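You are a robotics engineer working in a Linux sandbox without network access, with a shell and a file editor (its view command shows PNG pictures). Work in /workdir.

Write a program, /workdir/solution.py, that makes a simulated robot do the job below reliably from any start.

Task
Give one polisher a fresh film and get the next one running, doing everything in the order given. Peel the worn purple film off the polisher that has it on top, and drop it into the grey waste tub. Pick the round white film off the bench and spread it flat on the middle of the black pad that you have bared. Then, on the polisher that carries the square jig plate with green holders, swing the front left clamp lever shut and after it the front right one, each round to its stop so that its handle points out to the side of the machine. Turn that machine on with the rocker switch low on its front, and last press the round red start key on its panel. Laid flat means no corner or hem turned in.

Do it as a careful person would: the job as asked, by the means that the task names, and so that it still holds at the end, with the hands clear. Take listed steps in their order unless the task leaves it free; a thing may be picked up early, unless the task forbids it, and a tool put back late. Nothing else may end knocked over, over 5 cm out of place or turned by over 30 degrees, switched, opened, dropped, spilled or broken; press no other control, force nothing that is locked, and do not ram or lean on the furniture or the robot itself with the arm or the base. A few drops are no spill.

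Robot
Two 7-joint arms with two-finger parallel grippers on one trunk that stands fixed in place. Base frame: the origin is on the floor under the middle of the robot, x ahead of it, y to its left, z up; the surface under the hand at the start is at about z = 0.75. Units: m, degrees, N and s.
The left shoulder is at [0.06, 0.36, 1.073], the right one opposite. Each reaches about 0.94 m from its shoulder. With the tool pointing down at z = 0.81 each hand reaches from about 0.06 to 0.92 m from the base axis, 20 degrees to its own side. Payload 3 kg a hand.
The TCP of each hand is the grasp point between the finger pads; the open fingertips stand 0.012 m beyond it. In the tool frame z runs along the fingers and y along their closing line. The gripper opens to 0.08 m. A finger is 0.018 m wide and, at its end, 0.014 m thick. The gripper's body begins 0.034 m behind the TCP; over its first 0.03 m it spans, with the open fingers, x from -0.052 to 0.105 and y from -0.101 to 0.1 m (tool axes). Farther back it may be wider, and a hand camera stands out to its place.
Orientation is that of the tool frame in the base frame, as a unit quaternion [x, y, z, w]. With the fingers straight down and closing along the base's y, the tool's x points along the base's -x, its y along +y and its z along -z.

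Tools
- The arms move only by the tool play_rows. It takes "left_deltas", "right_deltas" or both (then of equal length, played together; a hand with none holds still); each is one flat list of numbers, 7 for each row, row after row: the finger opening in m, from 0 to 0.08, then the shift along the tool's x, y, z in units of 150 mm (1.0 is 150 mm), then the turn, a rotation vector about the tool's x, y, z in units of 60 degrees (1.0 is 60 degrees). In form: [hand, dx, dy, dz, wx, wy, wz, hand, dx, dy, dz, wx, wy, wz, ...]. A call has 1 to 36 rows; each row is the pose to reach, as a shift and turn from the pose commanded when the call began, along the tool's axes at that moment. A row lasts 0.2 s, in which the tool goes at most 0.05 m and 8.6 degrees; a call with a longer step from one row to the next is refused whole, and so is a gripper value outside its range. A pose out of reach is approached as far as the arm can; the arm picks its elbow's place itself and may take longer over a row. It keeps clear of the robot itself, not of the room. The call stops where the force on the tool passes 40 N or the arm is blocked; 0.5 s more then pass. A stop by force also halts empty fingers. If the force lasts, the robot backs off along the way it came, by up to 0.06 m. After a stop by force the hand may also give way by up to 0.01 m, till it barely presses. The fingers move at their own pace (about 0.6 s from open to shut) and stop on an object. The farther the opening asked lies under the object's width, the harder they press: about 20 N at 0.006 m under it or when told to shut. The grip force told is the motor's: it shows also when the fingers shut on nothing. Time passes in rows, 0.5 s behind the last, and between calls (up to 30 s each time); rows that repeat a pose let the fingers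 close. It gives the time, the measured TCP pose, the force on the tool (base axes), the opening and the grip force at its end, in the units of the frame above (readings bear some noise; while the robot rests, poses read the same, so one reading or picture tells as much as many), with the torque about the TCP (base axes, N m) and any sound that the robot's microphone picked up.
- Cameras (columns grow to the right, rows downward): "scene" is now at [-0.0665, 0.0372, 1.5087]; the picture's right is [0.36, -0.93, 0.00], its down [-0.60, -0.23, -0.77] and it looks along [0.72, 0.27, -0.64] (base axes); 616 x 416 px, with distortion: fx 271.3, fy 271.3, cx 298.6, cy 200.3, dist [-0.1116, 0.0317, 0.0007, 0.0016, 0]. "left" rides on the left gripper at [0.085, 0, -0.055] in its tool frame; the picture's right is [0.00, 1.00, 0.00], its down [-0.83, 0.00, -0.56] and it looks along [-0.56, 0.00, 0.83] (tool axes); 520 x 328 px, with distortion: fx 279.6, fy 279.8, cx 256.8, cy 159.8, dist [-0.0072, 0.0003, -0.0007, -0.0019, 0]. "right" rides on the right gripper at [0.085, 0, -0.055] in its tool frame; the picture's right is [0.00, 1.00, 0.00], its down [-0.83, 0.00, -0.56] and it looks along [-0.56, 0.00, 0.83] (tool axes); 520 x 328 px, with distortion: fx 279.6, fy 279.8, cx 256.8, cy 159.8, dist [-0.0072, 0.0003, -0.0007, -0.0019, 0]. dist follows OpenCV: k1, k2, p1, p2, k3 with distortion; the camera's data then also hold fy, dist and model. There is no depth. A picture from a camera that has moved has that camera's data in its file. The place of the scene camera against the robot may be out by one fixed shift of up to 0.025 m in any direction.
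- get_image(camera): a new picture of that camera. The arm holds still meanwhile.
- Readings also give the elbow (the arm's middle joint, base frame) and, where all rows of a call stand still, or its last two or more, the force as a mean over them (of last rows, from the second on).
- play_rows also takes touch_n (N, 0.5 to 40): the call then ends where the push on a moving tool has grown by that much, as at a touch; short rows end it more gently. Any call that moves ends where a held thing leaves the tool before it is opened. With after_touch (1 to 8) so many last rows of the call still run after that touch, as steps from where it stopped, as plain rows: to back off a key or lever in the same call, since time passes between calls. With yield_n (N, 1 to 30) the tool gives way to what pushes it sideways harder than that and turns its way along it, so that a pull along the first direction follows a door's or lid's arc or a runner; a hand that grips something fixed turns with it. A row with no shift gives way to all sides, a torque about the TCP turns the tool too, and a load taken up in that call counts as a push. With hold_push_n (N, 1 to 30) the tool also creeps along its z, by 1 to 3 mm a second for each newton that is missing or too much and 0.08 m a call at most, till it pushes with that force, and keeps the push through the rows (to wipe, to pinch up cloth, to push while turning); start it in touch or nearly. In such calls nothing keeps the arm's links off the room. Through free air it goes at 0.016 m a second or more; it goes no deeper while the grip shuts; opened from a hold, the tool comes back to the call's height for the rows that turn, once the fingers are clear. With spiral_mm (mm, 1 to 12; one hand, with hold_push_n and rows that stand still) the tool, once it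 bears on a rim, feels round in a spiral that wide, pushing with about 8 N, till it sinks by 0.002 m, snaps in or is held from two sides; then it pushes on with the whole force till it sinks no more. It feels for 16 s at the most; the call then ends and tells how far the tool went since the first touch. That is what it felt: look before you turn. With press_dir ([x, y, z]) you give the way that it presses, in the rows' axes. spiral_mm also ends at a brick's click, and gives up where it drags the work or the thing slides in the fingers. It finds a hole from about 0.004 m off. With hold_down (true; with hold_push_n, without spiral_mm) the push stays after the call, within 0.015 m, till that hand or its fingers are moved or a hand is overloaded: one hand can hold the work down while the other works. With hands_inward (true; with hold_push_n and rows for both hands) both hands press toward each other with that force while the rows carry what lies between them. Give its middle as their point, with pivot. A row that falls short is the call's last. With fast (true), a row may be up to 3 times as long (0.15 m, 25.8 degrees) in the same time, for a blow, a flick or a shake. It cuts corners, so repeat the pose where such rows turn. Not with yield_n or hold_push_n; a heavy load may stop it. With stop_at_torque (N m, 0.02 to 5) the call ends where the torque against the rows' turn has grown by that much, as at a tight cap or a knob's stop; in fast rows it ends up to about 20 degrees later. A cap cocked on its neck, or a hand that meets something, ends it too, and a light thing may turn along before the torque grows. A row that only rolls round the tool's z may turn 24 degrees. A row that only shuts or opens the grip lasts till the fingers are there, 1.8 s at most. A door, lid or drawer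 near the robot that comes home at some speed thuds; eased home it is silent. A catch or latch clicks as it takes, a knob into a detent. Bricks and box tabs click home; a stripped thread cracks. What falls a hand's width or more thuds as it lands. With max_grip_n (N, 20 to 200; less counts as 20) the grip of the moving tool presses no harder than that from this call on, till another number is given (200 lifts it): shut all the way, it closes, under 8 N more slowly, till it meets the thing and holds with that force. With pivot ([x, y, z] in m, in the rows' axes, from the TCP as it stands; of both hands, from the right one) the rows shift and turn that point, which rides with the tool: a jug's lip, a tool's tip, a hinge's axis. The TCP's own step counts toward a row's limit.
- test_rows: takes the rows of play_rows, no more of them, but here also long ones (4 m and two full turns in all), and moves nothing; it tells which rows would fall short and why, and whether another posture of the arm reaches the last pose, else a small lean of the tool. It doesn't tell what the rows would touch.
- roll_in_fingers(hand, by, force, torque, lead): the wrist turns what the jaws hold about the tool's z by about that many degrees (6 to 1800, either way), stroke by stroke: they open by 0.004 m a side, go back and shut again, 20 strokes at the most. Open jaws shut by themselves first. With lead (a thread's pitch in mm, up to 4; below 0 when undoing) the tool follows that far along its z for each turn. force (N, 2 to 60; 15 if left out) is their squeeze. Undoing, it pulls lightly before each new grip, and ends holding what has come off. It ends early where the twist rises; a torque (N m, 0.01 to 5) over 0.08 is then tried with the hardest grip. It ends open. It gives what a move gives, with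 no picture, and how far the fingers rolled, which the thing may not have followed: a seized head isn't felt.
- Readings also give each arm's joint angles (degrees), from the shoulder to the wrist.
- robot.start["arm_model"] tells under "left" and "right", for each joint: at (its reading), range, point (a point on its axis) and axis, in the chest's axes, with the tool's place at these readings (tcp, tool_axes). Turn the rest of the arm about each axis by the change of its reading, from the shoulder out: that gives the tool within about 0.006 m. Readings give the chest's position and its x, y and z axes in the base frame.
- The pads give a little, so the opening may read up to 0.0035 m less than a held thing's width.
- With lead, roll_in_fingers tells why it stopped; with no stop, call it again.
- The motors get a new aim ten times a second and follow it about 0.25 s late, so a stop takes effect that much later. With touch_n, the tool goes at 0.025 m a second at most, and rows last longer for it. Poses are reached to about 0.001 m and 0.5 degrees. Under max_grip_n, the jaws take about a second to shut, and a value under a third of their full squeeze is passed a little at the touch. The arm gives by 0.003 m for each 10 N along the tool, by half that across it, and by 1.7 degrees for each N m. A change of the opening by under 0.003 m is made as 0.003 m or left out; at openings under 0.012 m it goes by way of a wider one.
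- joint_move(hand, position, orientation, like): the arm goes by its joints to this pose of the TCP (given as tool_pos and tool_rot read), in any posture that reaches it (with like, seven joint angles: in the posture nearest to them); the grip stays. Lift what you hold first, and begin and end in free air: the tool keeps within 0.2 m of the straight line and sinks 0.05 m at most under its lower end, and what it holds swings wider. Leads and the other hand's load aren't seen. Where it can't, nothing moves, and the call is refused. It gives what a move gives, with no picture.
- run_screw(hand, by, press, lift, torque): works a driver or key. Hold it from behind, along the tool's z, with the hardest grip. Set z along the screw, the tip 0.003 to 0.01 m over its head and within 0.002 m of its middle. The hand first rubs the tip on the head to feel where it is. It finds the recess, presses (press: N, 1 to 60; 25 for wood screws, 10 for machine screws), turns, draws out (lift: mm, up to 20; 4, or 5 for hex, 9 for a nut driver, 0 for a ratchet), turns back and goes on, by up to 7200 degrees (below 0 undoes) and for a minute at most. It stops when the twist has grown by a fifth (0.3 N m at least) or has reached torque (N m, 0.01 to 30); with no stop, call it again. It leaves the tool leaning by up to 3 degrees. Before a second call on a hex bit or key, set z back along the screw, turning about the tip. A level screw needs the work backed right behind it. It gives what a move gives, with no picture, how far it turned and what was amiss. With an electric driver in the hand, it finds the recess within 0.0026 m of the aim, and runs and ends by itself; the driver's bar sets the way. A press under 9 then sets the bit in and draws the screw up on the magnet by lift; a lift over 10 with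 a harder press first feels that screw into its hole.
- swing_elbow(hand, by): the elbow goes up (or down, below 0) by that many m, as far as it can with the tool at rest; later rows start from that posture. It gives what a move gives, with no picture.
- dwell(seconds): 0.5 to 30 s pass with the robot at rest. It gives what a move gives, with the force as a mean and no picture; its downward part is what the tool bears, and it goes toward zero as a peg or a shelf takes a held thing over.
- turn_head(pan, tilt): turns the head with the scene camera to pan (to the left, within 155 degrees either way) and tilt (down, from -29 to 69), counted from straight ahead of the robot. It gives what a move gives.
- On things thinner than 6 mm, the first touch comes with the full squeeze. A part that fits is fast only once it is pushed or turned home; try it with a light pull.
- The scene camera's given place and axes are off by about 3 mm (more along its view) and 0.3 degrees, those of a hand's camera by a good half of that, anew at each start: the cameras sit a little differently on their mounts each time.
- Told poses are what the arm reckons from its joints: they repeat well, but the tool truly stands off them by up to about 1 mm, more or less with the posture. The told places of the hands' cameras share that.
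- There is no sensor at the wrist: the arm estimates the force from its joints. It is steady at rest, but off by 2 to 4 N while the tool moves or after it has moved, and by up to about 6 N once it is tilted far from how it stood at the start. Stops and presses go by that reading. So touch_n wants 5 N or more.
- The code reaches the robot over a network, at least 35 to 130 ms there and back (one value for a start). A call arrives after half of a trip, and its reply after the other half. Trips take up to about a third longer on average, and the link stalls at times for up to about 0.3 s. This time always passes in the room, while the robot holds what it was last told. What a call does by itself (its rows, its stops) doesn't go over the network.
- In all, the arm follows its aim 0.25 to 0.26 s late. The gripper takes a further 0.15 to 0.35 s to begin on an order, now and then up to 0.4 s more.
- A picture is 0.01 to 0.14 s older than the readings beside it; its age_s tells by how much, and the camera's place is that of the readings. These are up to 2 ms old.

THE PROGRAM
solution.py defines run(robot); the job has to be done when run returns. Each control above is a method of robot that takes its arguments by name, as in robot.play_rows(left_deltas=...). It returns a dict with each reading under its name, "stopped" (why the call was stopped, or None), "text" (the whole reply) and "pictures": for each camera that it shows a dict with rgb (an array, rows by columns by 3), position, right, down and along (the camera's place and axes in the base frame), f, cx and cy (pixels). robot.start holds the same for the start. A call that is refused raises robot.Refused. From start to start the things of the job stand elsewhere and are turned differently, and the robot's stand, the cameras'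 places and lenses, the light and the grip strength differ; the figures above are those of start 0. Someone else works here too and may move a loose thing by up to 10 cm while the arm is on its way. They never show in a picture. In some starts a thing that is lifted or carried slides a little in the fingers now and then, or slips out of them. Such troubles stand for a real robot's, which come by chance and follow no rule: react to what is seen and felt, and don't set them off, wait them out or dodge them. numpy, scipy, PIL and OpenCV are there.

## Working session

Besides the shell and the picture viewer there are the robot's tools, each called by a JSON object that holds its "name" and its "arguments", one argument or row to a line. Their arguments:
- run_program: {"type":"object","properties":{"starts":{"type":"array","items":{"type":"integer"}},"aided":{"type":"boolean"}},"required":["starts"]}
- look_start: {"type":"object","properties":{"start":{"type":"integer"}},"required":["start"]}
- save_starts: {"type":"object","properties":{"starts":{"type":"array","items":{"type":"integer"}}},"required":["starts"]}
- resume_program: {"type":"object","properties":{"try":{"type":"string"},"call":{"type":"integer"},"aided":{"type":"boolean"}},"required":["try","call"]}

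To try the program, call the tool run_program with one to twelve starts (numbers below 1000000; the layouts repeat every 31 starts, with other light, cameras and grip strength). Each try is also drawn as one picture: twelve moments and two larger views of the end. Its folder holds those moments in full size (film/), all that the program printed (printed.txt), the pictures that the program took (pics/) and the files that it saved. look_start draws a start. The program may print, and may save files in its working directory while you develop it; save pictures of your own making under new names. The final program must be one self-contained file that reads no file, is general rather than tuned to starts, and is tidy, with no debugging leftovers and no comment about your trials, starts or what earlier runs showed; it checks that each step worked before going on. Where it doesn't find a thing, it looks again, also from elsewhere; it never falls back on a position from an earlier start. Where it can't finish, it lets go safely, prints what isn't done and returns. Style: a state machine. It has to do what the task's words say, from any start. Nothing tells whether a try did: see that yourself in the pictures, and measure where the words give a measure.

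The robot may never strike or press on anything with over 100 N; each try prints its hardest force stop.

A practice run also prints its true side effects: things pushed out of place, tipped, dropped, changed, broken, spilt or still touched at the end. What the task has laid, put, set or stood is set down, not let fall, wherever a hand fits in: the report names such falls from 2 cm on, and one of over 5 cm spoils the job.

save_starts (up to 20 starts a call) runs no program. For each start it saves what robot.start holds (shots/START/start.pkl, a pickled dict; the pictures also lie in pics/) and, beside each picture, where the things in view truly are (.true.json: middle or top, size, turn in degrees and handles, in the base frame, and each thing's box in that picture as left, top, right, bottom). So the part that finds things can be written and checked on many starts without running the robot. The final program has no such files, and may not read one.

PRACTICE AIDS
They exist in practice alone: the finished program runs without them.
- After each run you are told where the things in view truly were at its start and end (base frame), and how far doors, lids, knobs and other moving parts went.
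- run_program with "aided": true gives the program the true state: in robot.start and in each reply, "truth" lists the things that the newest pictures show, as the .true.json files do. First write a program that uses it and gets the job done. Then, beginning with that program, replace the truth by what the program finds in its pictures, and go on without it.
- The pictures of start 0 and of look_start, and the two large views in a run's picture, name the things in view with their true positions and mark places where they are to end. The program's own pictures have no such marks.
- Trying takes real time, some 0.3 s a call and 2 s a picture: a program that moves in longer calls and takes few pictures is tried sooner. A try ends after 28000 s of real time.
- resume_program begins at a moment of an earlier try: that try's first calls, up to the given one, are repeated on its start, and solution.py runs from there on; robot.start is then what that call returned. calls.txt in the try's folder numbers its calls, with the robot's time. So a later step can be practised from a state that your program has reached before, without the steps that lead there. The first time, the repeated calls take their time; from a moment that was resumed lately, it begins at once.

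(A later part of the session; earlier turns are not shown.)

```bash
cd /workdir; for s in 221 237; do echo == $s; sed -n '/STATE pick/,/STATE centre/p' runs/040_start$s/log.txt | grep -v 'image\|swing' | sed 's/ q \[[^]]*\]//' | cut -c1-190 | awk '/STATE pick/{p=1} /STATE find_fresh/{p=0} p' | head -75; done
```

```text
== 221
STATE pick t=43
   29 l n6  [0.437, 0.401, 0.9002] F [-0.4, 0.9, 1.2] g 0.08    film [0.44, 0.4, 0.75] top 0.750 c [0, 0, 0, 0] o 1.00
   30 l n7  [0.4366, 0.401, 0.7994] F [-2.0, -1.6, -0.2] g 0.08    film [0.44, 0.4, 0.75] top 0.750 c [0, 0, 0, 0] o 1.00
  FIT FILM [0.4358 0.401  0.75   0.    ] match 0.89 err [-4.2  1. ]
   32 l n2  [0.4356, 0.4007, 0.7832] F [-0.5, 0.8, 1.6] g 0.072    film [0.44, 0.4, 0.75] top 0.750 c [0, 0, 0, 0] o 1.00
   34 l n3  [0.4359, 0.4013, 0.7729] F [-1.4, 2.1, 1.8] g 0.072    film [0.44, 0.4, 0.75] top 0.750 c [0, 0, 0, 0] o 1.00
   35 l n6  [0.4357, 0.4008, 0.7634] F [-1.9, -1.0, 6.5] g 0.072    film [0.44, 0.4, 0.75] top 0.750 c [0, 0, 0, 0] o 1.00
   36 l n2  [0.436, 0.4012, 0.7634] F [-0.8, -1.0, 6.8] g 0.0628    film [0.44, 0.399, 0.753] top 0.765 c [-2, -3, -1, -2] o 0.99
   37 l n1  [0.436, 0.4012, 0.7634] F [-0.7, -1.2, 4.0] g 0.0627    film [0.44, 0.399, 0.753] top 0.765 c [-2, -3, -1, -2] o 1.00
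   38 l n3  [0.4362, 0.4014, 0.7633] F [-0.5, -0.8, 4.1] g 0.0495    film [0.44, 0.399, 0.756] top 0.779 c [-6, 8, 8, -5] o 0.87
   39 l n1  [0.4356, 0.4013, 0.7649] F [-1.3, 0.3, -0.6] g 0.0425    film [0.439, 0.41, 0.751] top 0.756 c [-1, 2, 0, -1] o 1.00
   40 l n1  [0.4357, 0.4012, 0.7676] F [-1.4, 1.5, -1.6] g 0.0295    film [0.439, 0.41, 0.751] top 0.756 c [-1, 2, 0, -1] o 1.00
   41 l n3  [0.436, 0.4007, 0.7899] F [-1.5, 0.8, -0.8] g 0.0295    film [0.439, 0.41, 0.751] top 0.756 c [-1, 2, 0, -1] o 1.00
  FIT FILM [0.4362 0.4111 0.75   0.    ] match 0.79 err [-2.8  1.1]
   43 l n1  [0.436, 0.4009, 0.7898] F [-1.6, 0.9, -0.8] g 0.0575    film [0.439, 0.41, 0.751] top 0.756 c [-1, 2, 0, -1] o 1.00
   44 l n1  [0.4361, 0.4009, 0.7898] F [-1.6, 0.9, -0.7] g 0.0796    film [0.439, 0.41, 0.751] top 0.756 c [-1, 2, 0, -1] o 1.00
PRINT Could not pick the white film up: the film stayed on the bench.
STATE pick t=70
   49 l n6  [0.4354, 0.4113, 0.9008] F [-1.6, -0.5, -0.3] g 0.0796    film [0.439, 0.41, 0.751] top 0.756 c [-1, 2, 0, -1] o 1.00
   50 l n7  [0.435, 0.411, 0.7997] F [-1.3, 0.7, 0.1] g 0.0796    film [0.439, 0.41, 0.751] top 0.756 c [-1, 2, 0, -1] o 1.00
  FIT FILM [0.4355 0.4109 0.75   0.    ] match 0.95 err [-3.5  0.9]
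   52 l n2  [0.4357, 0.4109, 0.7826] F [-1.0, 0.5, 0.0] g 0.0715    film [0.439, 0.41, 0.751] top 0.756 c [-1, 2, 0, -1] o 1.00
   54 l n2  [0.4353, 0.4107, 0.7729] F [-1.9, -0.8, 1.1] g 0.0715    film [0.439, 0.41, 0.751] top 0.756 c [-1, 2, 0, -1] o 1.00
   55 l n6  [0.436, 0.4113, 0.7635] F [-3.0, -2.4, 8.7] g 0.0715    film [0.439, 0.41, 0.751] top 0.754 c [-1, -1, -1, -1] o 1.00
   56 l n2  [0.4363, 0.4118, 0.7635] F [-1.9, -0.7, 8.6] g 0.0632    film [0.44, 0.41, 0.753] top 0.767 c [-2, -3, -3, -3] o 1.00
   57 l n1  [0.4361, 0.4118, 0.7635] F [-1.4, -0.9, 1.0] g 0.0631    film [0.439, 0.413, 0.752] top 0.760 c [-2, -2, -2, -2] o 1.00
   58 l n3  [0.4357, 0.4115, 0.7635] F [-0.8, 2.9, 3.3] g 0.0504    film [0.439, 0.415, 0.753] top 0.767 c [-3, -3, -2, -2] o 1.00
   59 l n1  [0.4356, 0.4117, 0.7652] F [-0.6, 1.0, 0.1] g 0.0419    film [0.439, 0.42, 0.751] top 0.757 c [-1, 2, 0, -1] o 1.00
   60 l n1  [0.4357, 0.4113, 0.7675] F [-2.5, 1.5, -0.3] g 0.0298    film [0.439, 0.42, 0.751] top 0.757 c [-1, 2, 0, -1] o 1.00
   61 l n3  [0.4358, 0.4115, 0.7897] F [-2.0, -0.5, -1.4] g 0.0298    film [0.439, 0.42, 0.751] top 0.757 c [-1, 2, 0, -1] o 1.00
  FIT FILM [0.4374 0.4207 0.75   0.    ] match 0.82 err [-1.6  0.7]
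   63 l n1  [0.4359, 0.4115, 0.7896] F [-2.1, -0.6, -1.4] g 0.0568    film [0.439, 0.42, 0.751] top 0.757 c [-1, 2, 0, -1] o 1.00
   64 l n1  [0.4359, 0.4115, 0.7896] F [-2.1, -0.6, -1.3] g 0.0798    film [0.439, 0.42, 0.751] top 0.757 c [-1, 2, 0, -1] o 1.00
PRINT Could not pick the white film up: the film stayed on the bench.
STATE pick t=97
   69 l n7  [0.4361, 0.4204, 0.8994] F [0.3, -1.2, 1.5] g 0.0798    film [0.439, 0.42, 0.751] top 0.757 c [-1, 2, 0, -1] o 1.00
   70 l n6  [0.4354, 0.4205, 0.7997] F [-0.7, 0.7, 0.5] g 0.0798    film [0.439, 0.42, 0.751] top 0.757 c [-1, 2, 0, -1] o 1.00
  FIT FILM [0.4367 0.4205 0.75   0.    ] match 0.97 err [-2.3  0.5]
   72 l n2  [0.4368, 0.4202, 0.7832] F [-0.8, 0.9, 0.4] g 0.0718    film [0.439, 0.42, 0.751] top 0.757 c [-1, 2, 0, -1] o 1.00
   74 l n3  [0.4364, 0.4211, 0.7731] F [0.0, 1.9, 0.7] g 0.0718    film [0.439, 0.42, 0.751] top 0.757 c [-1, 2, 0, -1] o 1.00
   75 l n6  [0.437, 0.4211, 0.7635] F [-5.1, 1.0, 8.4] g 0.0716    film [0.44, 0.42, 0.751] top 0.756 c [-1, 1, -1, -1] o 1.00
   76 l n2  [0.437, 0.4206, 0.7635] F [-2.7, -1.0, 7.4] g 0.0634    film [0.44, 0.419, 0.754] top 0.768 c [-4, -4, -4, -4] o 0.99
   77 l n1  [0.4371, 0.4207, 0.7635] F [-2.8, -0.9, 2.6] g 0.0632    film [0.44, 0.419, 0.754] top 0.768 c [-4, -4, -4, -4] o 0.98
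   78 l n3  [0.4366, 0.4208, 0.7635] F [-1.1, -0.4, 3.3] g 0.0501    film [0.439, 0.42, 0.757] top 0.784 c [-7, -7, -5, 1] o 0.90
   79 l n1  [0.4367, 0.4209, 0.7651] F [-1.6, 0.6, -0.8] g 0.0413    film [0.439, 0.43, 0.751] top 0.758 c [-1, 2, 0, -1] o 1.00
   80 l n1  [0.4364, 0.4204, 0.7685] F [-2.6, -0.8, -2.0] g 0.0304    film [0.439, 0.43, 0.752] top 0.758 c [-2, 1, -1, -2] o 1.00
   81 l n3  [0.4369, 0.4204, 0.7901] F [-3.6, 1.4, 0.3] g 0.0304    film [0.439, 0.43, 0.752] top 0.758 c [-2, 1, -1, -2] o 1.00
  FIT FILM [0.4371 0.4309 0.75   0.    ] match 0.84 err [-1.9  0.9]
   83 l n1  [0.4369, 0.4204, 0.79] F [-3.6, 1.4, 0.2] g 0.0575    film [0.439, 0.43, 0.752] top 0.758 c [-2, 1, -1, -2] o 1.00
   84 l n1  [0.4369, 0.4204, 0.79] F [-3.5, 1.4, 0.3] g 0.08    film [0.439, 0.43, 0.752] top 0.758 c [-2, 1, -1, -2] o 1.00
PRINT Could not pick the white film up: the film stayed on the bench.
STATE pick t=124
   89 l n7  [0.4357, 0.4313, 0.9003] F [-0.6, 1.0, 0.1] g 0.08    film [0.439, 0.43, 0.752] top 0.758 c [-2, 1, -1, -2] o 1.00
   90 l n7  [0.4356, 0.4305, 0.7995] F [-1.4, -0.8, 0.6] g 0.08    film [0.439, 0.43, 0.752] top 0.758 c [-2, 1, -1, -2] o 1.00
  FIT FILM [0.4364 0.4312 0.75   0.    ] match 0.96 err [-2.6  1.2]
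   92 l n2  [0.4371, 0.4307, 0.7829] F [-3.2, 1.6, 0.9] g 0.072    film [0.439, 0.43, 0.752] top 0.758 c [-2, 1, -1, -2] o 1.00
   94 l n3  [0.4357, 0.4315, 0.7732] F [-2.3, 2.7, 1.7] g 0.072    film [0.439, 0.43, 0.752] top 0.758 c [-2, 1, -1, -2] o 1.00
   95 l n6  [0.4365, 0.4315, 0.7631] F [-2.4, -1.4, 9.9] g 0.0719    film [0.439, 0.43, 0.751] top 0.757 c [-1, 0, 0, -1] o 1.00
   96 l n2  [0.4371, 0.4321, 0.7635] F [-2.9, 0.5, 11.3] g 0.0644    film [0.439, 0.43, 0.754] top 0.767 c [-4, -3, -4, -4] o 1.00
   97 l n1  [0.437, 0.4319, 0.7636] F [-2.6, 1.6, 3.3] g 0.0636    film [0.439, 0.43, 0.754] top 0.768 c [-4, -3, -4, -4] o 1.00
   98 l n3  [0.436, 0.4317, 0.7632] F [-0.7, 1.0, 3.3] g 0.0504    film [0.439, 0.432, 0.756] top 0.776 c [-6, -5, -5, -4] o 0.92
   99 l n1  [0.4364, 0.4314, 0.7645] F [-1.4, -0.2, 0.2] g 0.0404    film [0.439, 0.444, 0.752] top 0.759 c [-1, 4, 0, -2] o 1.00
  100 l n1  [0.4362, 0.4315, 0.7674] F [-1.6, 0.4, -0.5] g 0.0304    film [0.439, 0.447, 0.752] top 0.758 c [-2, 4, -1, -2] o 1.00
  101 l n3  [0.4363, 0.431, 0.7899] F [-1.9, 0.5, -0.1] g 0.0304    film [0.439, 0.447, 0.752] top 0.758 c [-2, 4, -1, -2] o 1.00
  FIT FILM [0.4365 0.4479 0.75   0.    ] match 0.85 err [-2.5  0.9]
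  103 l n1  [0.4362, 0.4311, 0.7898] F [-2.0, 0.6, 0.0] g 0.0575    film [0.439, 0.447, 0.752] top 0.758 c [-2, 4, -1, -2] o 1.00
  104 l n1  [0.4362, 0.4311, 0.7898] F [-1.9, 0.6, 0.0] g 0.08    film [0.439, 0.447, 0.752] top 0.758 c [-2, 4, -1, -2] o 1.00
PRINT Could not pick the white film up: the film stayed on the bench.
STATE pick t=153
  109 l n7  [0.4348, 0.4484, 0.8994] F [-1.7, 0.8, 0.6] g 0.08    film [0.439, 0.447, 0.752] top 0.758 c [-2, 4, -1, -2] o 1.00
  110 l n6  [0.436, 0.448, 0.7993] F [-0.6, 0.6, 2.8] g 0.08    film [0.439, 0.447, 0.752] top 0.758 c [-2, 4, -1, -2] o 1.00
  FIT FILM [0.436  0.4477 0.75   0.    ] match 0.92 err [-3.   0.7]
  112 l n2  [0.4359, 0.4482, 0.7831] F [-1.3, 0.4, -0.6] g 0.072    film [0.439, 0.447, 0.752] top 0.758 c [-2, 4, -1, -2] o 1.00
  114 l n3  [0.4354, 0.4479, 0.7729] F [-2.8, -0.1, 0.0] g 0.072    film [0.439, 0.447, 0.752] top 0.758 c [-2, 4, -1, -2] o 1.00
  115 l n6  [0.4364, 0.4478, 0.7634] F [-1.5, -0.7, 11.6] g 0.072    film [0.439, 0.447, 0.751] top 0.756 c [0, 0, -1, -1] o 1.00
== 237
STATE pick t=88
   55 l n7  [0.4407, 0.3694, 0.9002] F [0.0, -0.5, -0.8] g 0.0099    film [0.44, 0.35, 0.75] top 0.750 c [0, 0, 0, 0] o 1.00
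   56 l n7  [0.4409, 0.3696, 0.7999] F [-0.1, 0.8, 0.1] g 0.0099    film [0.44, 0.35, 0.75] top 0.750 c [0, 0, 0, 0] o 1.00
   57 l n2  [0.4406, 0.3695, 0.7826] F [-0.4, 0.2, -0.3] g 0.0099    film [0.44, 0.35, 0.75] top 0.750 c [0, 0, 0, 0] o 1.00
   59 l n3  [0.4403, 0.3694, 0.773] F [0.4, 0.1, -0.4] g 0.0099    film [0.44, 0.35, 0.75] top 0.750 c [0, 0, 0, 0] o 1.00
   60 l n6  [0.4407, 0.3694, 0.7631] F [-0.8, 0.6, 5.3] g 0.0098    film [0.44, 0.35, 0.75] top 0.750 c [0, 0, 0, 0] o 1.00
   61 l n5  [0.4504, 0.3794, 0.7631] F [-1.6, 0.0, 2.8] g 0.0098    film [0.45, 0.36, 0.75] top 0.750 c [0, 0, 0, 0] o 1.00
   62 l n4  [0.4504, 0.3792, 0.7869] F [-0.4, 0.5, -1.4] g 0.0099    film [0.45, 0.36, 0.75] top 0.750 c [0, 0, 0, 0] o 1.00
STATE pick t=108
   67 l n6  [0.4504, 0.3598, 0.9011] F [-0.3, -0.6, -1.2] g 0.0799    film [0.45, 0.36, 0.75] top 0.750 c [0, 0, 0, 0] o 1.00
   68 l n7  [0.4508, 0.3591, 0.7992] F [-0.4, 0.2, 0.5] g 0.0799    film [0.45, 0.36, 0.75] top 0.750 c [0, 0, 0, 0] o 1.00
  FIT FILM [0.4509 0.3606 0.75   0.    ] match 0.97 err [0.9 0.6]
   70 l n2  [0.4507, 0.3603, 0.7832] F [0.1, -0.2, 0.5] g 0.072    film [0.45, 0.36, 0.75] top 0.750 c [0, 0, 0, 0] o 1.00
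   72 l n3  [0.4502, 0.3614, 0.7728] F [0.3, 0.7, -0.4] g 0.072    film [0.45, 0.36, 0.75] top 0.750 c [0, 0, 0, 0] o 1.00
   73 l n6  [0.451, 0.3603, 0.7632] F [-0.5, -0.4, 5.2] g 0.072    film [0.45, 0.36, 0.75] top 0.750 c [0, 0, 0, 0] o 1.00
   74 l n2  [0.4514, 0.3607, 0.7632] F [0.3, 0.3, 5.0] g 0.063    film [0.451, 0.359, 0.753] top 0.764 c [-3, -3, -3, -3] o 1.00
   75 l n1  [0.452, 0.36, 0.7631] F [0.4, 0.6, 1.9] g 0.0627    film [0.451, 0.359, 0.753] top 0.764 c [-3, -3, -3, -3] o 1.00
   76 l n3  [0.4512, 0.3598, 0.7633] F [1.0, 0.9, 3.3] g 0.0507    film [0.451, 0.36, 0.754] top 0.775 c [-4, -4, -4, -4] o 0.94
   77 l n1  [0.4514, 0.36, 0.7653] F [-0.1, 1.1, -1.3] g 0.0407    film [0.452, 0.367, 0.751] top 0.757 c [0, 3, -1, -1] o 1.00
   78 l n1  [0.4515, 0.3599, 0.768] F [0.6, 1.1, -0.6] g 0.0297    film [0.452, 0.367, 0.751] top 0.757 c [0, 3, -1, -1] o 1.00
   79 l n3  [0.451, 0.36, 0.7896] F [1.3, -0.3, -0.6] g 0.0297    film [0.452, 0.367, 0.751] top 0.757 c [0, 3, -1, -1] o 1.00
  FIT FILM [0.453  0.3675 0.75   0.    ] match 0.85 err [1.  0.5]
   81 l n1  [0.4511, 0.3602, 0.79] F [0.5, -0.1, -1.9] g 0.0567    film [0.452, 0.367, 0.751] top 0.757 c [0, 3, -1, -1] o 1.00
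   82 l n1  [0.4512, 0.3602, 0.79] F [0.3, -0.1, -2.0] g 0.0797    film [0.452, 0.367, 0.751] top 0.757 c [0, 3, -1, -1] o 1.00
PRINT Could not pick the white film up: the film stayed on the bench.
STATE pick t=134
   87 l n6  [0.4514, 0.3671, 0.9007] F [0.2, 0.8, -1.0] g 0.0797    film [0.452, 0.367, 0.751] top 0.757 c [0, 3, -1, -1] o 1.00
   88 l n7  [0.4519, 0.3667, 0.7989] F [0.2, 1.2, 0.2] g 0.0797    film [0.452, 0.367, 0.751] top 0.757 c [0, 3, -1, -1] o 1.00
  FIT FILM [0.4531 0.3676 0.75   0.    ] match 0.99 err [1.1 0.6]
   90 l n2  [0.4527, 0.3673, 0.7833] F [0.0, 0.7, -0.3] g 0.0717    film [0.452, 0.367, 0.751] top 0.757 c [0, 3, -1, -1] o 1.00
   92 l n3  [0.4528, 0.3675, 0.773] F [0.3, 0.9, -1.5] g 0.0717    film [0.452, 0.367, 0.751] top 0.757 c [0, 3, -1, -1] o 1.00
   93 l n6  [0.4535, 0.368, 0.7629] F [-1.7, -0.7, 7.8] g 0.0715    film [0.452, 0.367, 0.751] top 0.758 c [1, 3, -1, -1] o 1.00
   94 l n2  [0.4539, 0.3678, 0.7629] F [0.3, -0.2, 7.1] g 0.0644    film [0.452, 0.371, 0.751] top 0.757 c [1, 2, -1, -1] o 1.00
   95 l n1  [0.4538, 0.3676, 0.7629] F [0.5, -0.6, 1.9] g 0.0617    film [0.452, 0.372, 0.751] top 0.757 c [0, 1, -1, -1] o 1.00
   96 l n3  [0.454, 0.3675, 0.763] F [0.4, 0.1, 1.9] g 0.0507    film [0.452, 0.371, 0.755] top 0.767 c [-5, -4, -5, -5] o 0.97
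   97 l n1  [0.4535, 0.3682, 0.7653] F [-0.5, -0.2, -0.8] g 0.0407    film [0.452, 0.374, 0.751] top 0.757 c [0, 3, -1, -1] o 1.00
   98 l n1  [0.4535, 0.3677, 0.768] F [0.0, 0.3, -0.7] g 0.0297    film [0.452, 0.374, 0.751] top 0.757 c [0, 3, -1, -1] o 1.00
   99 l n3  [0.4535, 0.3675, 0.7898] F [0.9, 1.5, -0.7] g 0.0297    film [0.452, 0.374, 0.751] top 0.757 c [0, 3, -1, -1] o 1.00
  FIT FILM [0.4532 0.374  0.75   0.    ] match 0.83 err [1.2 0. ]
  101 l n1  [0.4535, 0.3674, 0.7898] F [0.2, 1.3, -1.4] g 0.0567    film [0.452, 0.374, 0.751] top 0.757 c [0, 3, -1, -1] o 1.00
  102 l n1  [0.4535, 0.3675, 0.7898] F [0.2, 1.5, -1.3] g 0.0797    film [0.452, 0.374, 0.751] top 0.757 c [0, 3, -1, -1] o 1.00
PRINT Could not pick the white film up: the film stayed on the bench.
STATE pick t=162
  107 l n7  [0.4526, 0.3745, 0.9] F [-0.7, 0.6, -0.2] g 0.0797    film [0.452, 0.374, 0.751] top 0.757 c [0, 3, -1, -1] o 1.00
  108 l n7  [0.4526, 0.3733, 0.7993] F [0.4, 0.9, -0.5] g 0.0797    film [0.452, 0.374, 0.751] top 0.757 c [0, 3, -1, -1] o 1.00
  FIT FILM [0.4537 0.3742 0.75   0.    ] match 0.99 err [1.7 0.2]
  110 l n2  [0.4532, 0.3745, 0.7836] F [0.2, 0.9, -0.9] g 0.0717    film [0.452, 0.374, 0.751] top 0.757 c [0, 3, -1, -1] o 1.00
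  112 l n3  [0.4529, 0.3744, 0.7733] F [0.3, 0.0, -0.5] g 0.0717    film [0.452, 0.374, 0.751] top 0.757 c [0, 3, -1, -1] o 1.00
  113 l n6  [0.4541, 0.3744, 0.7632] F [-2.3, -0.3, 10.7] g 0.072    film [0.452, 0.374, 0.751] top 0.757 c [0, 2, -1, -1] o 1.00
  114 l n2  [0.4544, 0.374, 0.7632] F [0.4, -1.6, 10.0] g 0.0631    film [0.452, 0.374, 0.755] top 0.766 c [-5, -5, -5, -5] o 1.00
  115 l n1  [0.454, 0.3743, 0.7634] F [-0.2, -0.6, 2.2] g 0.0624    film [0.452, 0.379, 0.751] top 0.757 c [0, 2, -1, -1] o 1.00
  116 l n3  [0.4538, 0.3743, 0.7634] F [0.7, 1.6, 3.2] g 0.0519    film [0.451, 0.382, 0.751] top 0.757 c [0, 2, -1, -1] o 1.00
  117 l n1  [0.4536, 0.3746, 0.7649] F [0.7, 1.4, -0.5] g 0.042    film [0.451, 0.382, 0.751] top 0.757 c [0, 3, -1, -1] o 1.00
  118 l n1  [0.4537, 0.3746, 0.7679] F [0.7, 0.7, 0.5] g 0.03    film [0.451, 0.382, 0.751] top 0.757 c [0, 3, -1, -1] o 1.00
  119 l n3  [0.4538, 0.3747, 0.7895] F [-0.2, 0.6, -2.5] g 0.03    film [0.451, 0.382, 0.751] top 0.757 c [0, 3, -1, -1] o 1.00
  FIT FILM [0.4518 0.3824 0.75   0.    ] match 0.85 err [0.8 0.4]
  121 l n1  [0.4538, 0.3747, 0.7896] F [0.0, 0.6, -2.5] g 0.057    film [0.451, 0.382, 0.751] top 0.757 c [0, 3, -1, -1] o 1.00
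  122 l n1  [0.4538, 0.3747, 0.7896] F [-0.1, 0.6, -2.4] g 0.0799    film [0.451, 0.382, 0.751] top 0.757 c [0, 3, -1, -1] o 1.00
PRINT Could not pick the white film up: the film stayed on the bench.
STATE pick t=189
  127 l n7  [0.4511, 0.3828, 0.9004] F [0.2, -0.5, -0.5] g 0.0799    film [0.451, 0.382, 0.751] top 0.757 c [0, 3, -1, -1] o 1.00
  128 l n7  [0.4519, 0.3808, 0.7997] F [-1.3, 0.2, -0.7] g 0.0799    film [0.451, 0.382, 0.751] top 0.757 c [0, 3, -1, -1] o 1.00
  FIT FILM [0.4523 0.3827 0.75   0.    ] match 0.99 err [1.3 0.7]
  130 l n2  [0.4522, 0.3825, 0.7829] F [-1.3, -0.3, 0.1] g 0.072    film [0.451, 0.382, 0.751] top 0.757 c [0, 3, -1, -1] o 1.00
  132 l n2  [0.4521, 0.383, 0.7731] F [-0.2, 0.0, -0.5] g 0.072    film [0.451, 0.382, 0.751] top 0.757 c [0, 3, -1, -1] o 1.00
  133 l n6  [0.4522, 0.3835, 0.7632] F [-1.7, -0.5, 10.7] g 0.0717    film [0.451, 0.383, 0.751] top 0.757 c [0, 2, -1, -1] o 1.00
  134 l n2  [0.4529, 0.3836, 0.7632] F [0.0, 0.5, 9.9] g 0.064    film [0.452, 0.382, 0.755] top 0.767 c [-5, -5, -5, -5] o 1.00
  135 l n1  [0.4525, 0.3835, 0.7634] F [0.7, 0.0, 2.5] g 0.0645    film [0.451, 0.382, 0.755] top 0.766 c [-5, -5, -5, -5] o 1.00
  136 l n3  [0.453, 0.3833, 0.7634] F [-1.1, -0.2, 3.3] g 0.0503    film [0.452, 0.382, 0.757] top 0.775 c [-7, -6, -7, -7] o 0.88
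  137 l n1  [0.4528, 0.3833, 0.7651] F [-0.1, 0.2, -1.0] g 0.0405    film [0.451, 0.384, 0.758] top 0.784 c [-8, -8, -8, -8] o 0.90
  138 l n1  [0.4522, 0.3835, 0.7681] F [0.8, 0.5, -0.8] g 0.0279    film [0.451, 0.385, 0.761] top 0.791 c [-11, -11, -11, -11] o 0.78
  139 l n3  [0.4524, 0.3829, 0.7901] F [0.2, -0.2, -1.9] g 0.0301    film [0.452, 0.39, 0.775] top 0.806 c [-18, -18, 2, -7] o 0.78
  FIT FILM [0.4512 0.4106 0.75   0.    ] match 0.20 err [-0.8 20.6]
STATE lay t=209
  142 l n7  [0.4767, 0.3832, 0.9302] F [0.5, 1.7, -0.1] g 0.03    film [0.457, 0.392, 0.751] top 0.757 c [0, 2, -1, -1] o 1.00
```

```bash
cd /workdir; sed -n '/def pick/,/def lay/p' src_v3/d_job.py; for r in $(ls runs | cut -d_ -f1 | sort -u); do n=$(cat runs/${r}_*/log.txt 2>/dev/null | grep -c '^X '); [ "$n" != 0 ] && echo "run $r: $n: $(cat runs/${r}_*/log.txt | grep '^X ' | awk '{print $2,$3}' | sort | uniq -c | tr '\n' ';')"; done; for i in 10 11 12 13 14; do echo "--- x$i"; cat dev/x$i.py; done
```

```text
    def pick(self):
        """Gather the film into an arch wide enough not to crease it, which holds by its own spring."""
        if not self.stand_over_film():
            return State.FIND_FRESH
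        film = self.see_film(self.left.look(), self.film, (0.024, 0.024), 0.35)
        if film is None or self.room_over(film) < 0.005:
            return State.FIND_FRESH
        self.touch_film(film, 1.8 + 0.3 * self.visits[State.PICK])
        self.holding = True
        self.left.set_grip(0.068)
        self.left.set_grip(0.054)
        self.left.shift(0.006 * UP, 0.038)
        self.left.shift(0.022 * UP, rows=3)
        if self.see_film(self.left.look(), film, (0.024, 0.024)) is None:
            return State.LAY
        self.open_hand()
        return State.FIND_FRESH

    def lay(self):
run 018: 11:       1 F3 free;      3 F4 free;      1 F5 free;      3 F6 free;      1 F7 free;      2 F8 free;
run 020: 3:       1 before c;      1 spread 0;      1 spread 60;
run 021: 6:       1 dx 0;      1 dx 0.008;      1 dys [-0.008;      1 g 0.07;      1 g 0.08;      1 gaps [0.08;
run 022: 7:       1 bear_on 12.0;      1 bear_on 12.2;      1 hold 13.2/6;      1 near 13.2/5;      1 rest 0;      1 rest 2;      1 rest 6;
run 023: 10:       2 lean -5;      2 lean 0;      2 lean 15;      2 lean 3;      2 lean 8;
run 024: 20:       1 above [-1,;      1 above [-12,;      1 above [-3,;      1 back [21,;      1 down [68,;      1 pad [103,;      1 park [79,;      1 swung [55,;      1 swung [69,;      1 swung [71,;      2 touched [70,;      1 view [-6,;      1 view [1,;      1 view [2,;      1 z0.3 3;      1 z0.4 6;      3 {'stopped': None,;
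run 025: 43:       1 above [-12,;      1 above [-3,;      1 back [151,;      2 lean 0;      2 lean 12;      2 lean 4;      2 lean 8;      1 pad [106,;      1 park [127,;      1 swung [-95,;      1 swung [66,;      2 touched [-83,;      1 touched [-84,;      1 touched [-87,;      1 touched [107,;      1 touched [109,;      1 touched [110,;      1 touched [115,;      2 z0.775 l0;      2 z0.780 l0;      2 z0.800 l0;      2 z0.800 l10;      2 z0.800 l12;      2 z0.800 l15;      2 z0.800 l5;      2 z0.850 l15;      4 z0.900 l20;
run 026: 25:       1 jm t=11;      1 jm t=36;      1 jm t=62;      1 park t=9;      1 swung [65,;      2 z0.772 l18;      2 z0.772 l21;      2 z0.772 l24;      2 z0.772 l28;      2 z0.800 l25;      2 z0.800 l28;      4 z0.930 l20;      2 z1.100 l15;      2 z1.200 l0;
run 027: 12:       3 text ,;      3 text -0.0,;      3 text -0.3968,;      3 text 9,;
run 028: 21:       1 0.05 0.012;      1 0.05 0.017;      1 0.05 0.022;      1 0.06 0.012;      1 0.06 0.017;      2 0.06 0.022;      1 0.06 0.028;      1 0.06 0.034;      1 0.07 0.012;      1 0.07 0.017;      2 0.07 0.022;      1 0.07 0.028;      1 0.07 0.034;      1 0.08 0.012;      1 0.08 0.017;      2 0.08 0.022;      1 0.08 0.028;      1 0.08 0.034;
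run 029: 32:       8 0.001 (0,;      4 0.001 (0.003,;      4 0.0015 (0,;      4 0.002 (-0.004,;      4 0.002 (0,;      4 0.003 (0,;      1 [-77, -75,;      1 [-82, -74,;      1 [87, 51,;      1 [89, 58,;
run 031: 58:      15 B HELD;     13 C HELD;      2 C LOST;     10 E HELD;      4 E LOST;      4 F HELD;     10 F LOST;
run 032: 105:      15 B0 HELD;      7 B0 LOST;     10 Bn HELD;     11 Bn LOST;     12 Bp HELD;      9 Bp LOST;     12 Bps HELD;      8 Bps LOST;     17 Bs HELD;      4 Bs LOST;
run 034: 19:       1 begin F2;      1 lifted (-0.03,;      4 lifted (0,;      1 lifted (0.03,;      2 pressed F13;      2 pressed F14;      1 pressed F16;      1 pressed F24;      1 spread F2;      3 spread F3;      2 spread F4;
run 035: 158:       3 {"n": 0,;      3 {"n": 1,;      3 {"n": 10,;      3 {"n": 11,;      3 {"n": 12,;      3 {"n": 13,;      3 {"n": 14,;      3 {"n": 15,;      3 {"n": 16,;      3 {"n": 17,;      2 {"n": 18,;      2 {"n": 19,;      3 {"n": 2,;      2 {"n": 20,;      2 {"n": 21,;      2 {"n": 22,;      2 {"n": 23,;      2 {"n": 24,;      2 {"n": 25,;      2 {"n": 26,;      2 {"n": 27,;      2 {"n": 28,;      2 {"n": 29,;      3 {"n": 3,;      2 {"n": 30,;      2 {"n": 31,;      2 {"n": 32,;      2 {"n": 33,;      2 {"n": 34,;      2 {"n": 35,;      2 {"n": 36,;      2 {"n": 37,;      2 {"n": 38,;      2 {"n": 39,;      3 {"n": 4,;      2 {"n": 40,;      2 {"n": 41,;      2 {"n": 42,;      2 {"n": 43,;      2 {"n": 44,;      2 {"n": 45,;      2 {"n": 46,;      2 {"n": 47,;      2 {"n": 48,;      2 {"n": 49,;      3 {"n": 5,;      2 {"n": 50,;      2 {"n": 51,;      2 {"n": 52,;      2 {"n": 53,;      2 {"n": 54,;      2 {"n": 55,;      2 {"n": 56,;      2 {"n": 57,;      2 {"n": 58,;      2 {"n": 59,;      3 {"n": 6,;      2 {"n": 60,;      2 {"n": 61,;      2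 {"n": 62,;      2 {"n": 63,;      2 {"n": 64,;      2 {"n": 65,;      2 {"n": 66,;      2 {"n": 67,;      2 {"n": 68,;      2 {"n": 69,;      3 {"n": 7,;      3 {"n": 8,;      3 {"n": 9,;
run 039: 11:       2 V1 HELD;      1 V1 LOST;      3 V2 HELD;      2 V3 HELD;      1 V3 LOST;      2 V4 HELD;
--- x10
def run(robot):
    trials(robot, {
     'B': plan(0.001, (0, 68), (0, 56), (3, 45), (3, 30)),
     'C': plan(0.001, (0, 57), (3, 30)),
     'E': plan(0.001, (0, 65), (3, 48), (2, 30)),
     'F': plan(0.0002, (0, 68), (0, 56), (0, 46), (3, 30)),
    })
--- x11
def run(robot):
    spy, job, a = setup(robot)
    home = job.film.copy(); job.come_down(home); a.look(); rng = np.random.default_rng(int(abs(spy.start['left_tool_pos'][1]) * 1e4) + int(home[0] * 1e6))
    a.move(home + 0.033 * UP); a.swing_elbow_to(1.12); names = ['B0', 'Bp', 'Bs', 'Bn', 'Bps']; k0 = rng.integers(5)
    for n in range(45):
        name = names[(k0 + n) % 5]; t = TF(a); before = t['top_z'] - 0.75
        if before > 0.009: break
        if np.linalg.norm((np.array(t['centre']) - home)[:2]) > 0.02:
            c = np.array(t['centre']); c[2] = 0.75; a.grip = 0.06; a.move(c + 0.025 * UP); touch(a, c, 0.001); a.shift(home - c, rows=8); a.shift(0.01 * UP, rows=2); t = TF(a)
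        off = vec(0.001, 0, 0) + rng.normal(size=3) * vec(0.0012, 0.001, 0); c = np.array(t['centre']) + off; c[2] = 0.75
        yaw = film_yaw(t) + {'Bp': 12, 'Bps': 12, 'Bn': -12}.get(name, 0)
        if abs(yaw) > 22: continue
        R = turn('z', yaw) @ DOWN; a.grip = OPEN; a.move(c + 0.024 * UP, R, step=0.02); touch(a, c, 0.001); F = a.push - a.free; notes = []
        for lo, hi in ((80, 68), (68, 56)):
            if name.endswith('s'):
                a.note(spy.play_rows(left_deltas=[v for g in range(lo - 4, hi - 1, -4) for v in (g / 1000, 0, 0, 0, 0, 0, 0)])); a.grip = hi / 1000
            else: a.set_grip(hi / 1000)
            notes.append(SF(a))
        t = TF(a); twist = max(p[2] for p in t['own_corners']) - 0.75; arch = t['top_z'] - 0.75
        a.set_grip(0.068); a.shift(0.01 * UP, OPEN, rows=2); a.look()
        L('X', name, 'HELD' if twist < 0.005 and arch > 0.017 else 'LOST', 'dent %.0f>%.0f' % (before * 1e3, (TF(a)['top_z'] - 0.75) * 1e3), 'F%.0f' % F, 'off', (off[:2] * 1e3).round().astype(int), '|', ' | '.join(notes), '| E', SF(a))
--- x12
def run(robot):
    spy = Spy(robot); spy.verbose = False; a = Arm(spy, 'left'); Z = 1.019; seat = vec(0.612, 0.419, Z)
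    def S(tag): L('X', tag, 'F%.0f' % a.push, 'z%.1f' % ((a.position[2] - Z - TIP_LENGTH) * 1e3), 'd', ((np.array(TF(a)['centre']) - seat)[:2] * 1e3).round(), SF(a, Z))
    def view():
        a.grip = OPEN; a.move(seat + vec(-0.03, 0, 0.125), DOWN); a.look()
    view(); S('begin')
    def spread(off, yaw, force, g0=0.012):
        c = np.array(TF(a)['centre']); c[2] = Z; p = c + turn('z', yaw) @ vec(*off, 0); a.grip = g0
        a.move(p + 0.06 * UP, turn('z', yaw) @ DOWN, step=0.02); a.move(p + 0.025 * UP, step=0.01); a.bear_on(p, force); S(' pressed')
        a.set_grip(0.04); a.set_grip(OPEN); S(' spread'); a.shift(0.04 * UP, rows=4); S('lifted %s yaw %d' % (off, yaw))
    spread((0, 0), 0, 10); view()
    spread((0.03, 0), 0, 10); spread((-0.03, 0), 0, 10); view()
    spread((0, 0), 60, 10); spread((0, 0), -60, 10); view()
    spread((0, 0), 0, 20); view()
--- x13
import json
def run(robot):
    spy, job, a = setup(robot)
    home = job.film.copy(); job.come_down(home); a.look(); rng = np.random.default_rng(int(abs(spy.start['left_tool_pos'][1]) * 1e4) + int(home[0] * 1e6))
    a.move(home + 0.033 * UP); a.swing_elbow_to(1.12)
    for n in range(70):
        t = TF(a); before = t['top_z'] - 0.75
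        if before > 0.008: break
        if np.linalg.norm((np.array(t['centre']) - home)[:2]) > 0.012:
            c = np.array(t['centre']); c[2] = 0.75; a.grip = 0.06; a.move(c + 0.025 * UP, DOWN); touch(a, c, 0.001); a.shift(home - c, rows=8); a.shift(0.01 * UP, rows=2); t = TF(a)
        yaw = film_yaw(t)
        if abs(yaw) > 15: break
        off = vec(rng.uniform(-0.024, 0.014), rng.uniform(-0.004, 0.004), 0); c = np.array(t['centre']) + turn('z', yaw) @ off; c[2] = 0.75
        open0 = float(rng.choice([0.08, 0.072, 0.064])); depth = float(rng.choice([0.0007, 0.0015, 0.003]))
        R = turn('z', yaw) @ DOWN; a.grip = open0; a.move(c + 0.0235 * UP, R, step=0.02); free = a.push; touching = c + TIP_LENGTH * UP
        r = a.play([(touching + h * UP, R) for h in [0.007, 0.004, 0.001] + [-depth] * 3]); F = r['left_mean force'][2] - free
        a.narrow_to(open0 - 0.012); t1 = TF(a); stop = spy.last['stopped']
        a.set_grip(open0); a.shift(0.01 * UP, rows=2); t2 = TF(a)
        if n % 10 == 9: a.look()
        L('X', json.dumps(dict(n=n, before=round(before * 1e3), dx=round(off[0] * 1e3, 1), dy=round(off[1] * 1e3, 1), g=round(open0 * 1e3), depth=depth * 1e3, F=round(F, 1), top=round((t1['top_z'] - 0.75) * 1e3),
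              c=[round((p[2] - 0.75) * 1e3) for p in t1['own_corners']], after=round((t2['top_z'] - 0.75) * 1e3), stop=bool(stop))))
--- x14
import json
def plan2(g0, depth, g1, keep, g2, g3, g4):
    def f(job, a, c, note):
        a.set_grip(g0 / 1000); touch(a, c, depth / 1000); note()
        a.narrow_to(g1 / 1000); note()
        if keep != depth: a.shift((depth - keep) / 1000 * UP)
        a.narrow_to(g2 / 1000); note()
        a.shift(0.003 * UP, g3 / 1000); a.shift(0.003 * UP, g4 / 1000); a.shift(0.022 * UP, rows=3); note()
    return f
def run(robot):
    trials(robot, {
     'V1': plan2(80, 3, 68, 1, 56, 45, 30),
     'V2': plan2(72, 3, 64, 1, 52, 41, 28),
     'V3': plan2(64, 3, 56, 1, 44, 35, 26),
     'V4': plan2(72, 2, 60, 2, 52, 41, 28),
    }, count=24, limit=0.008)
```

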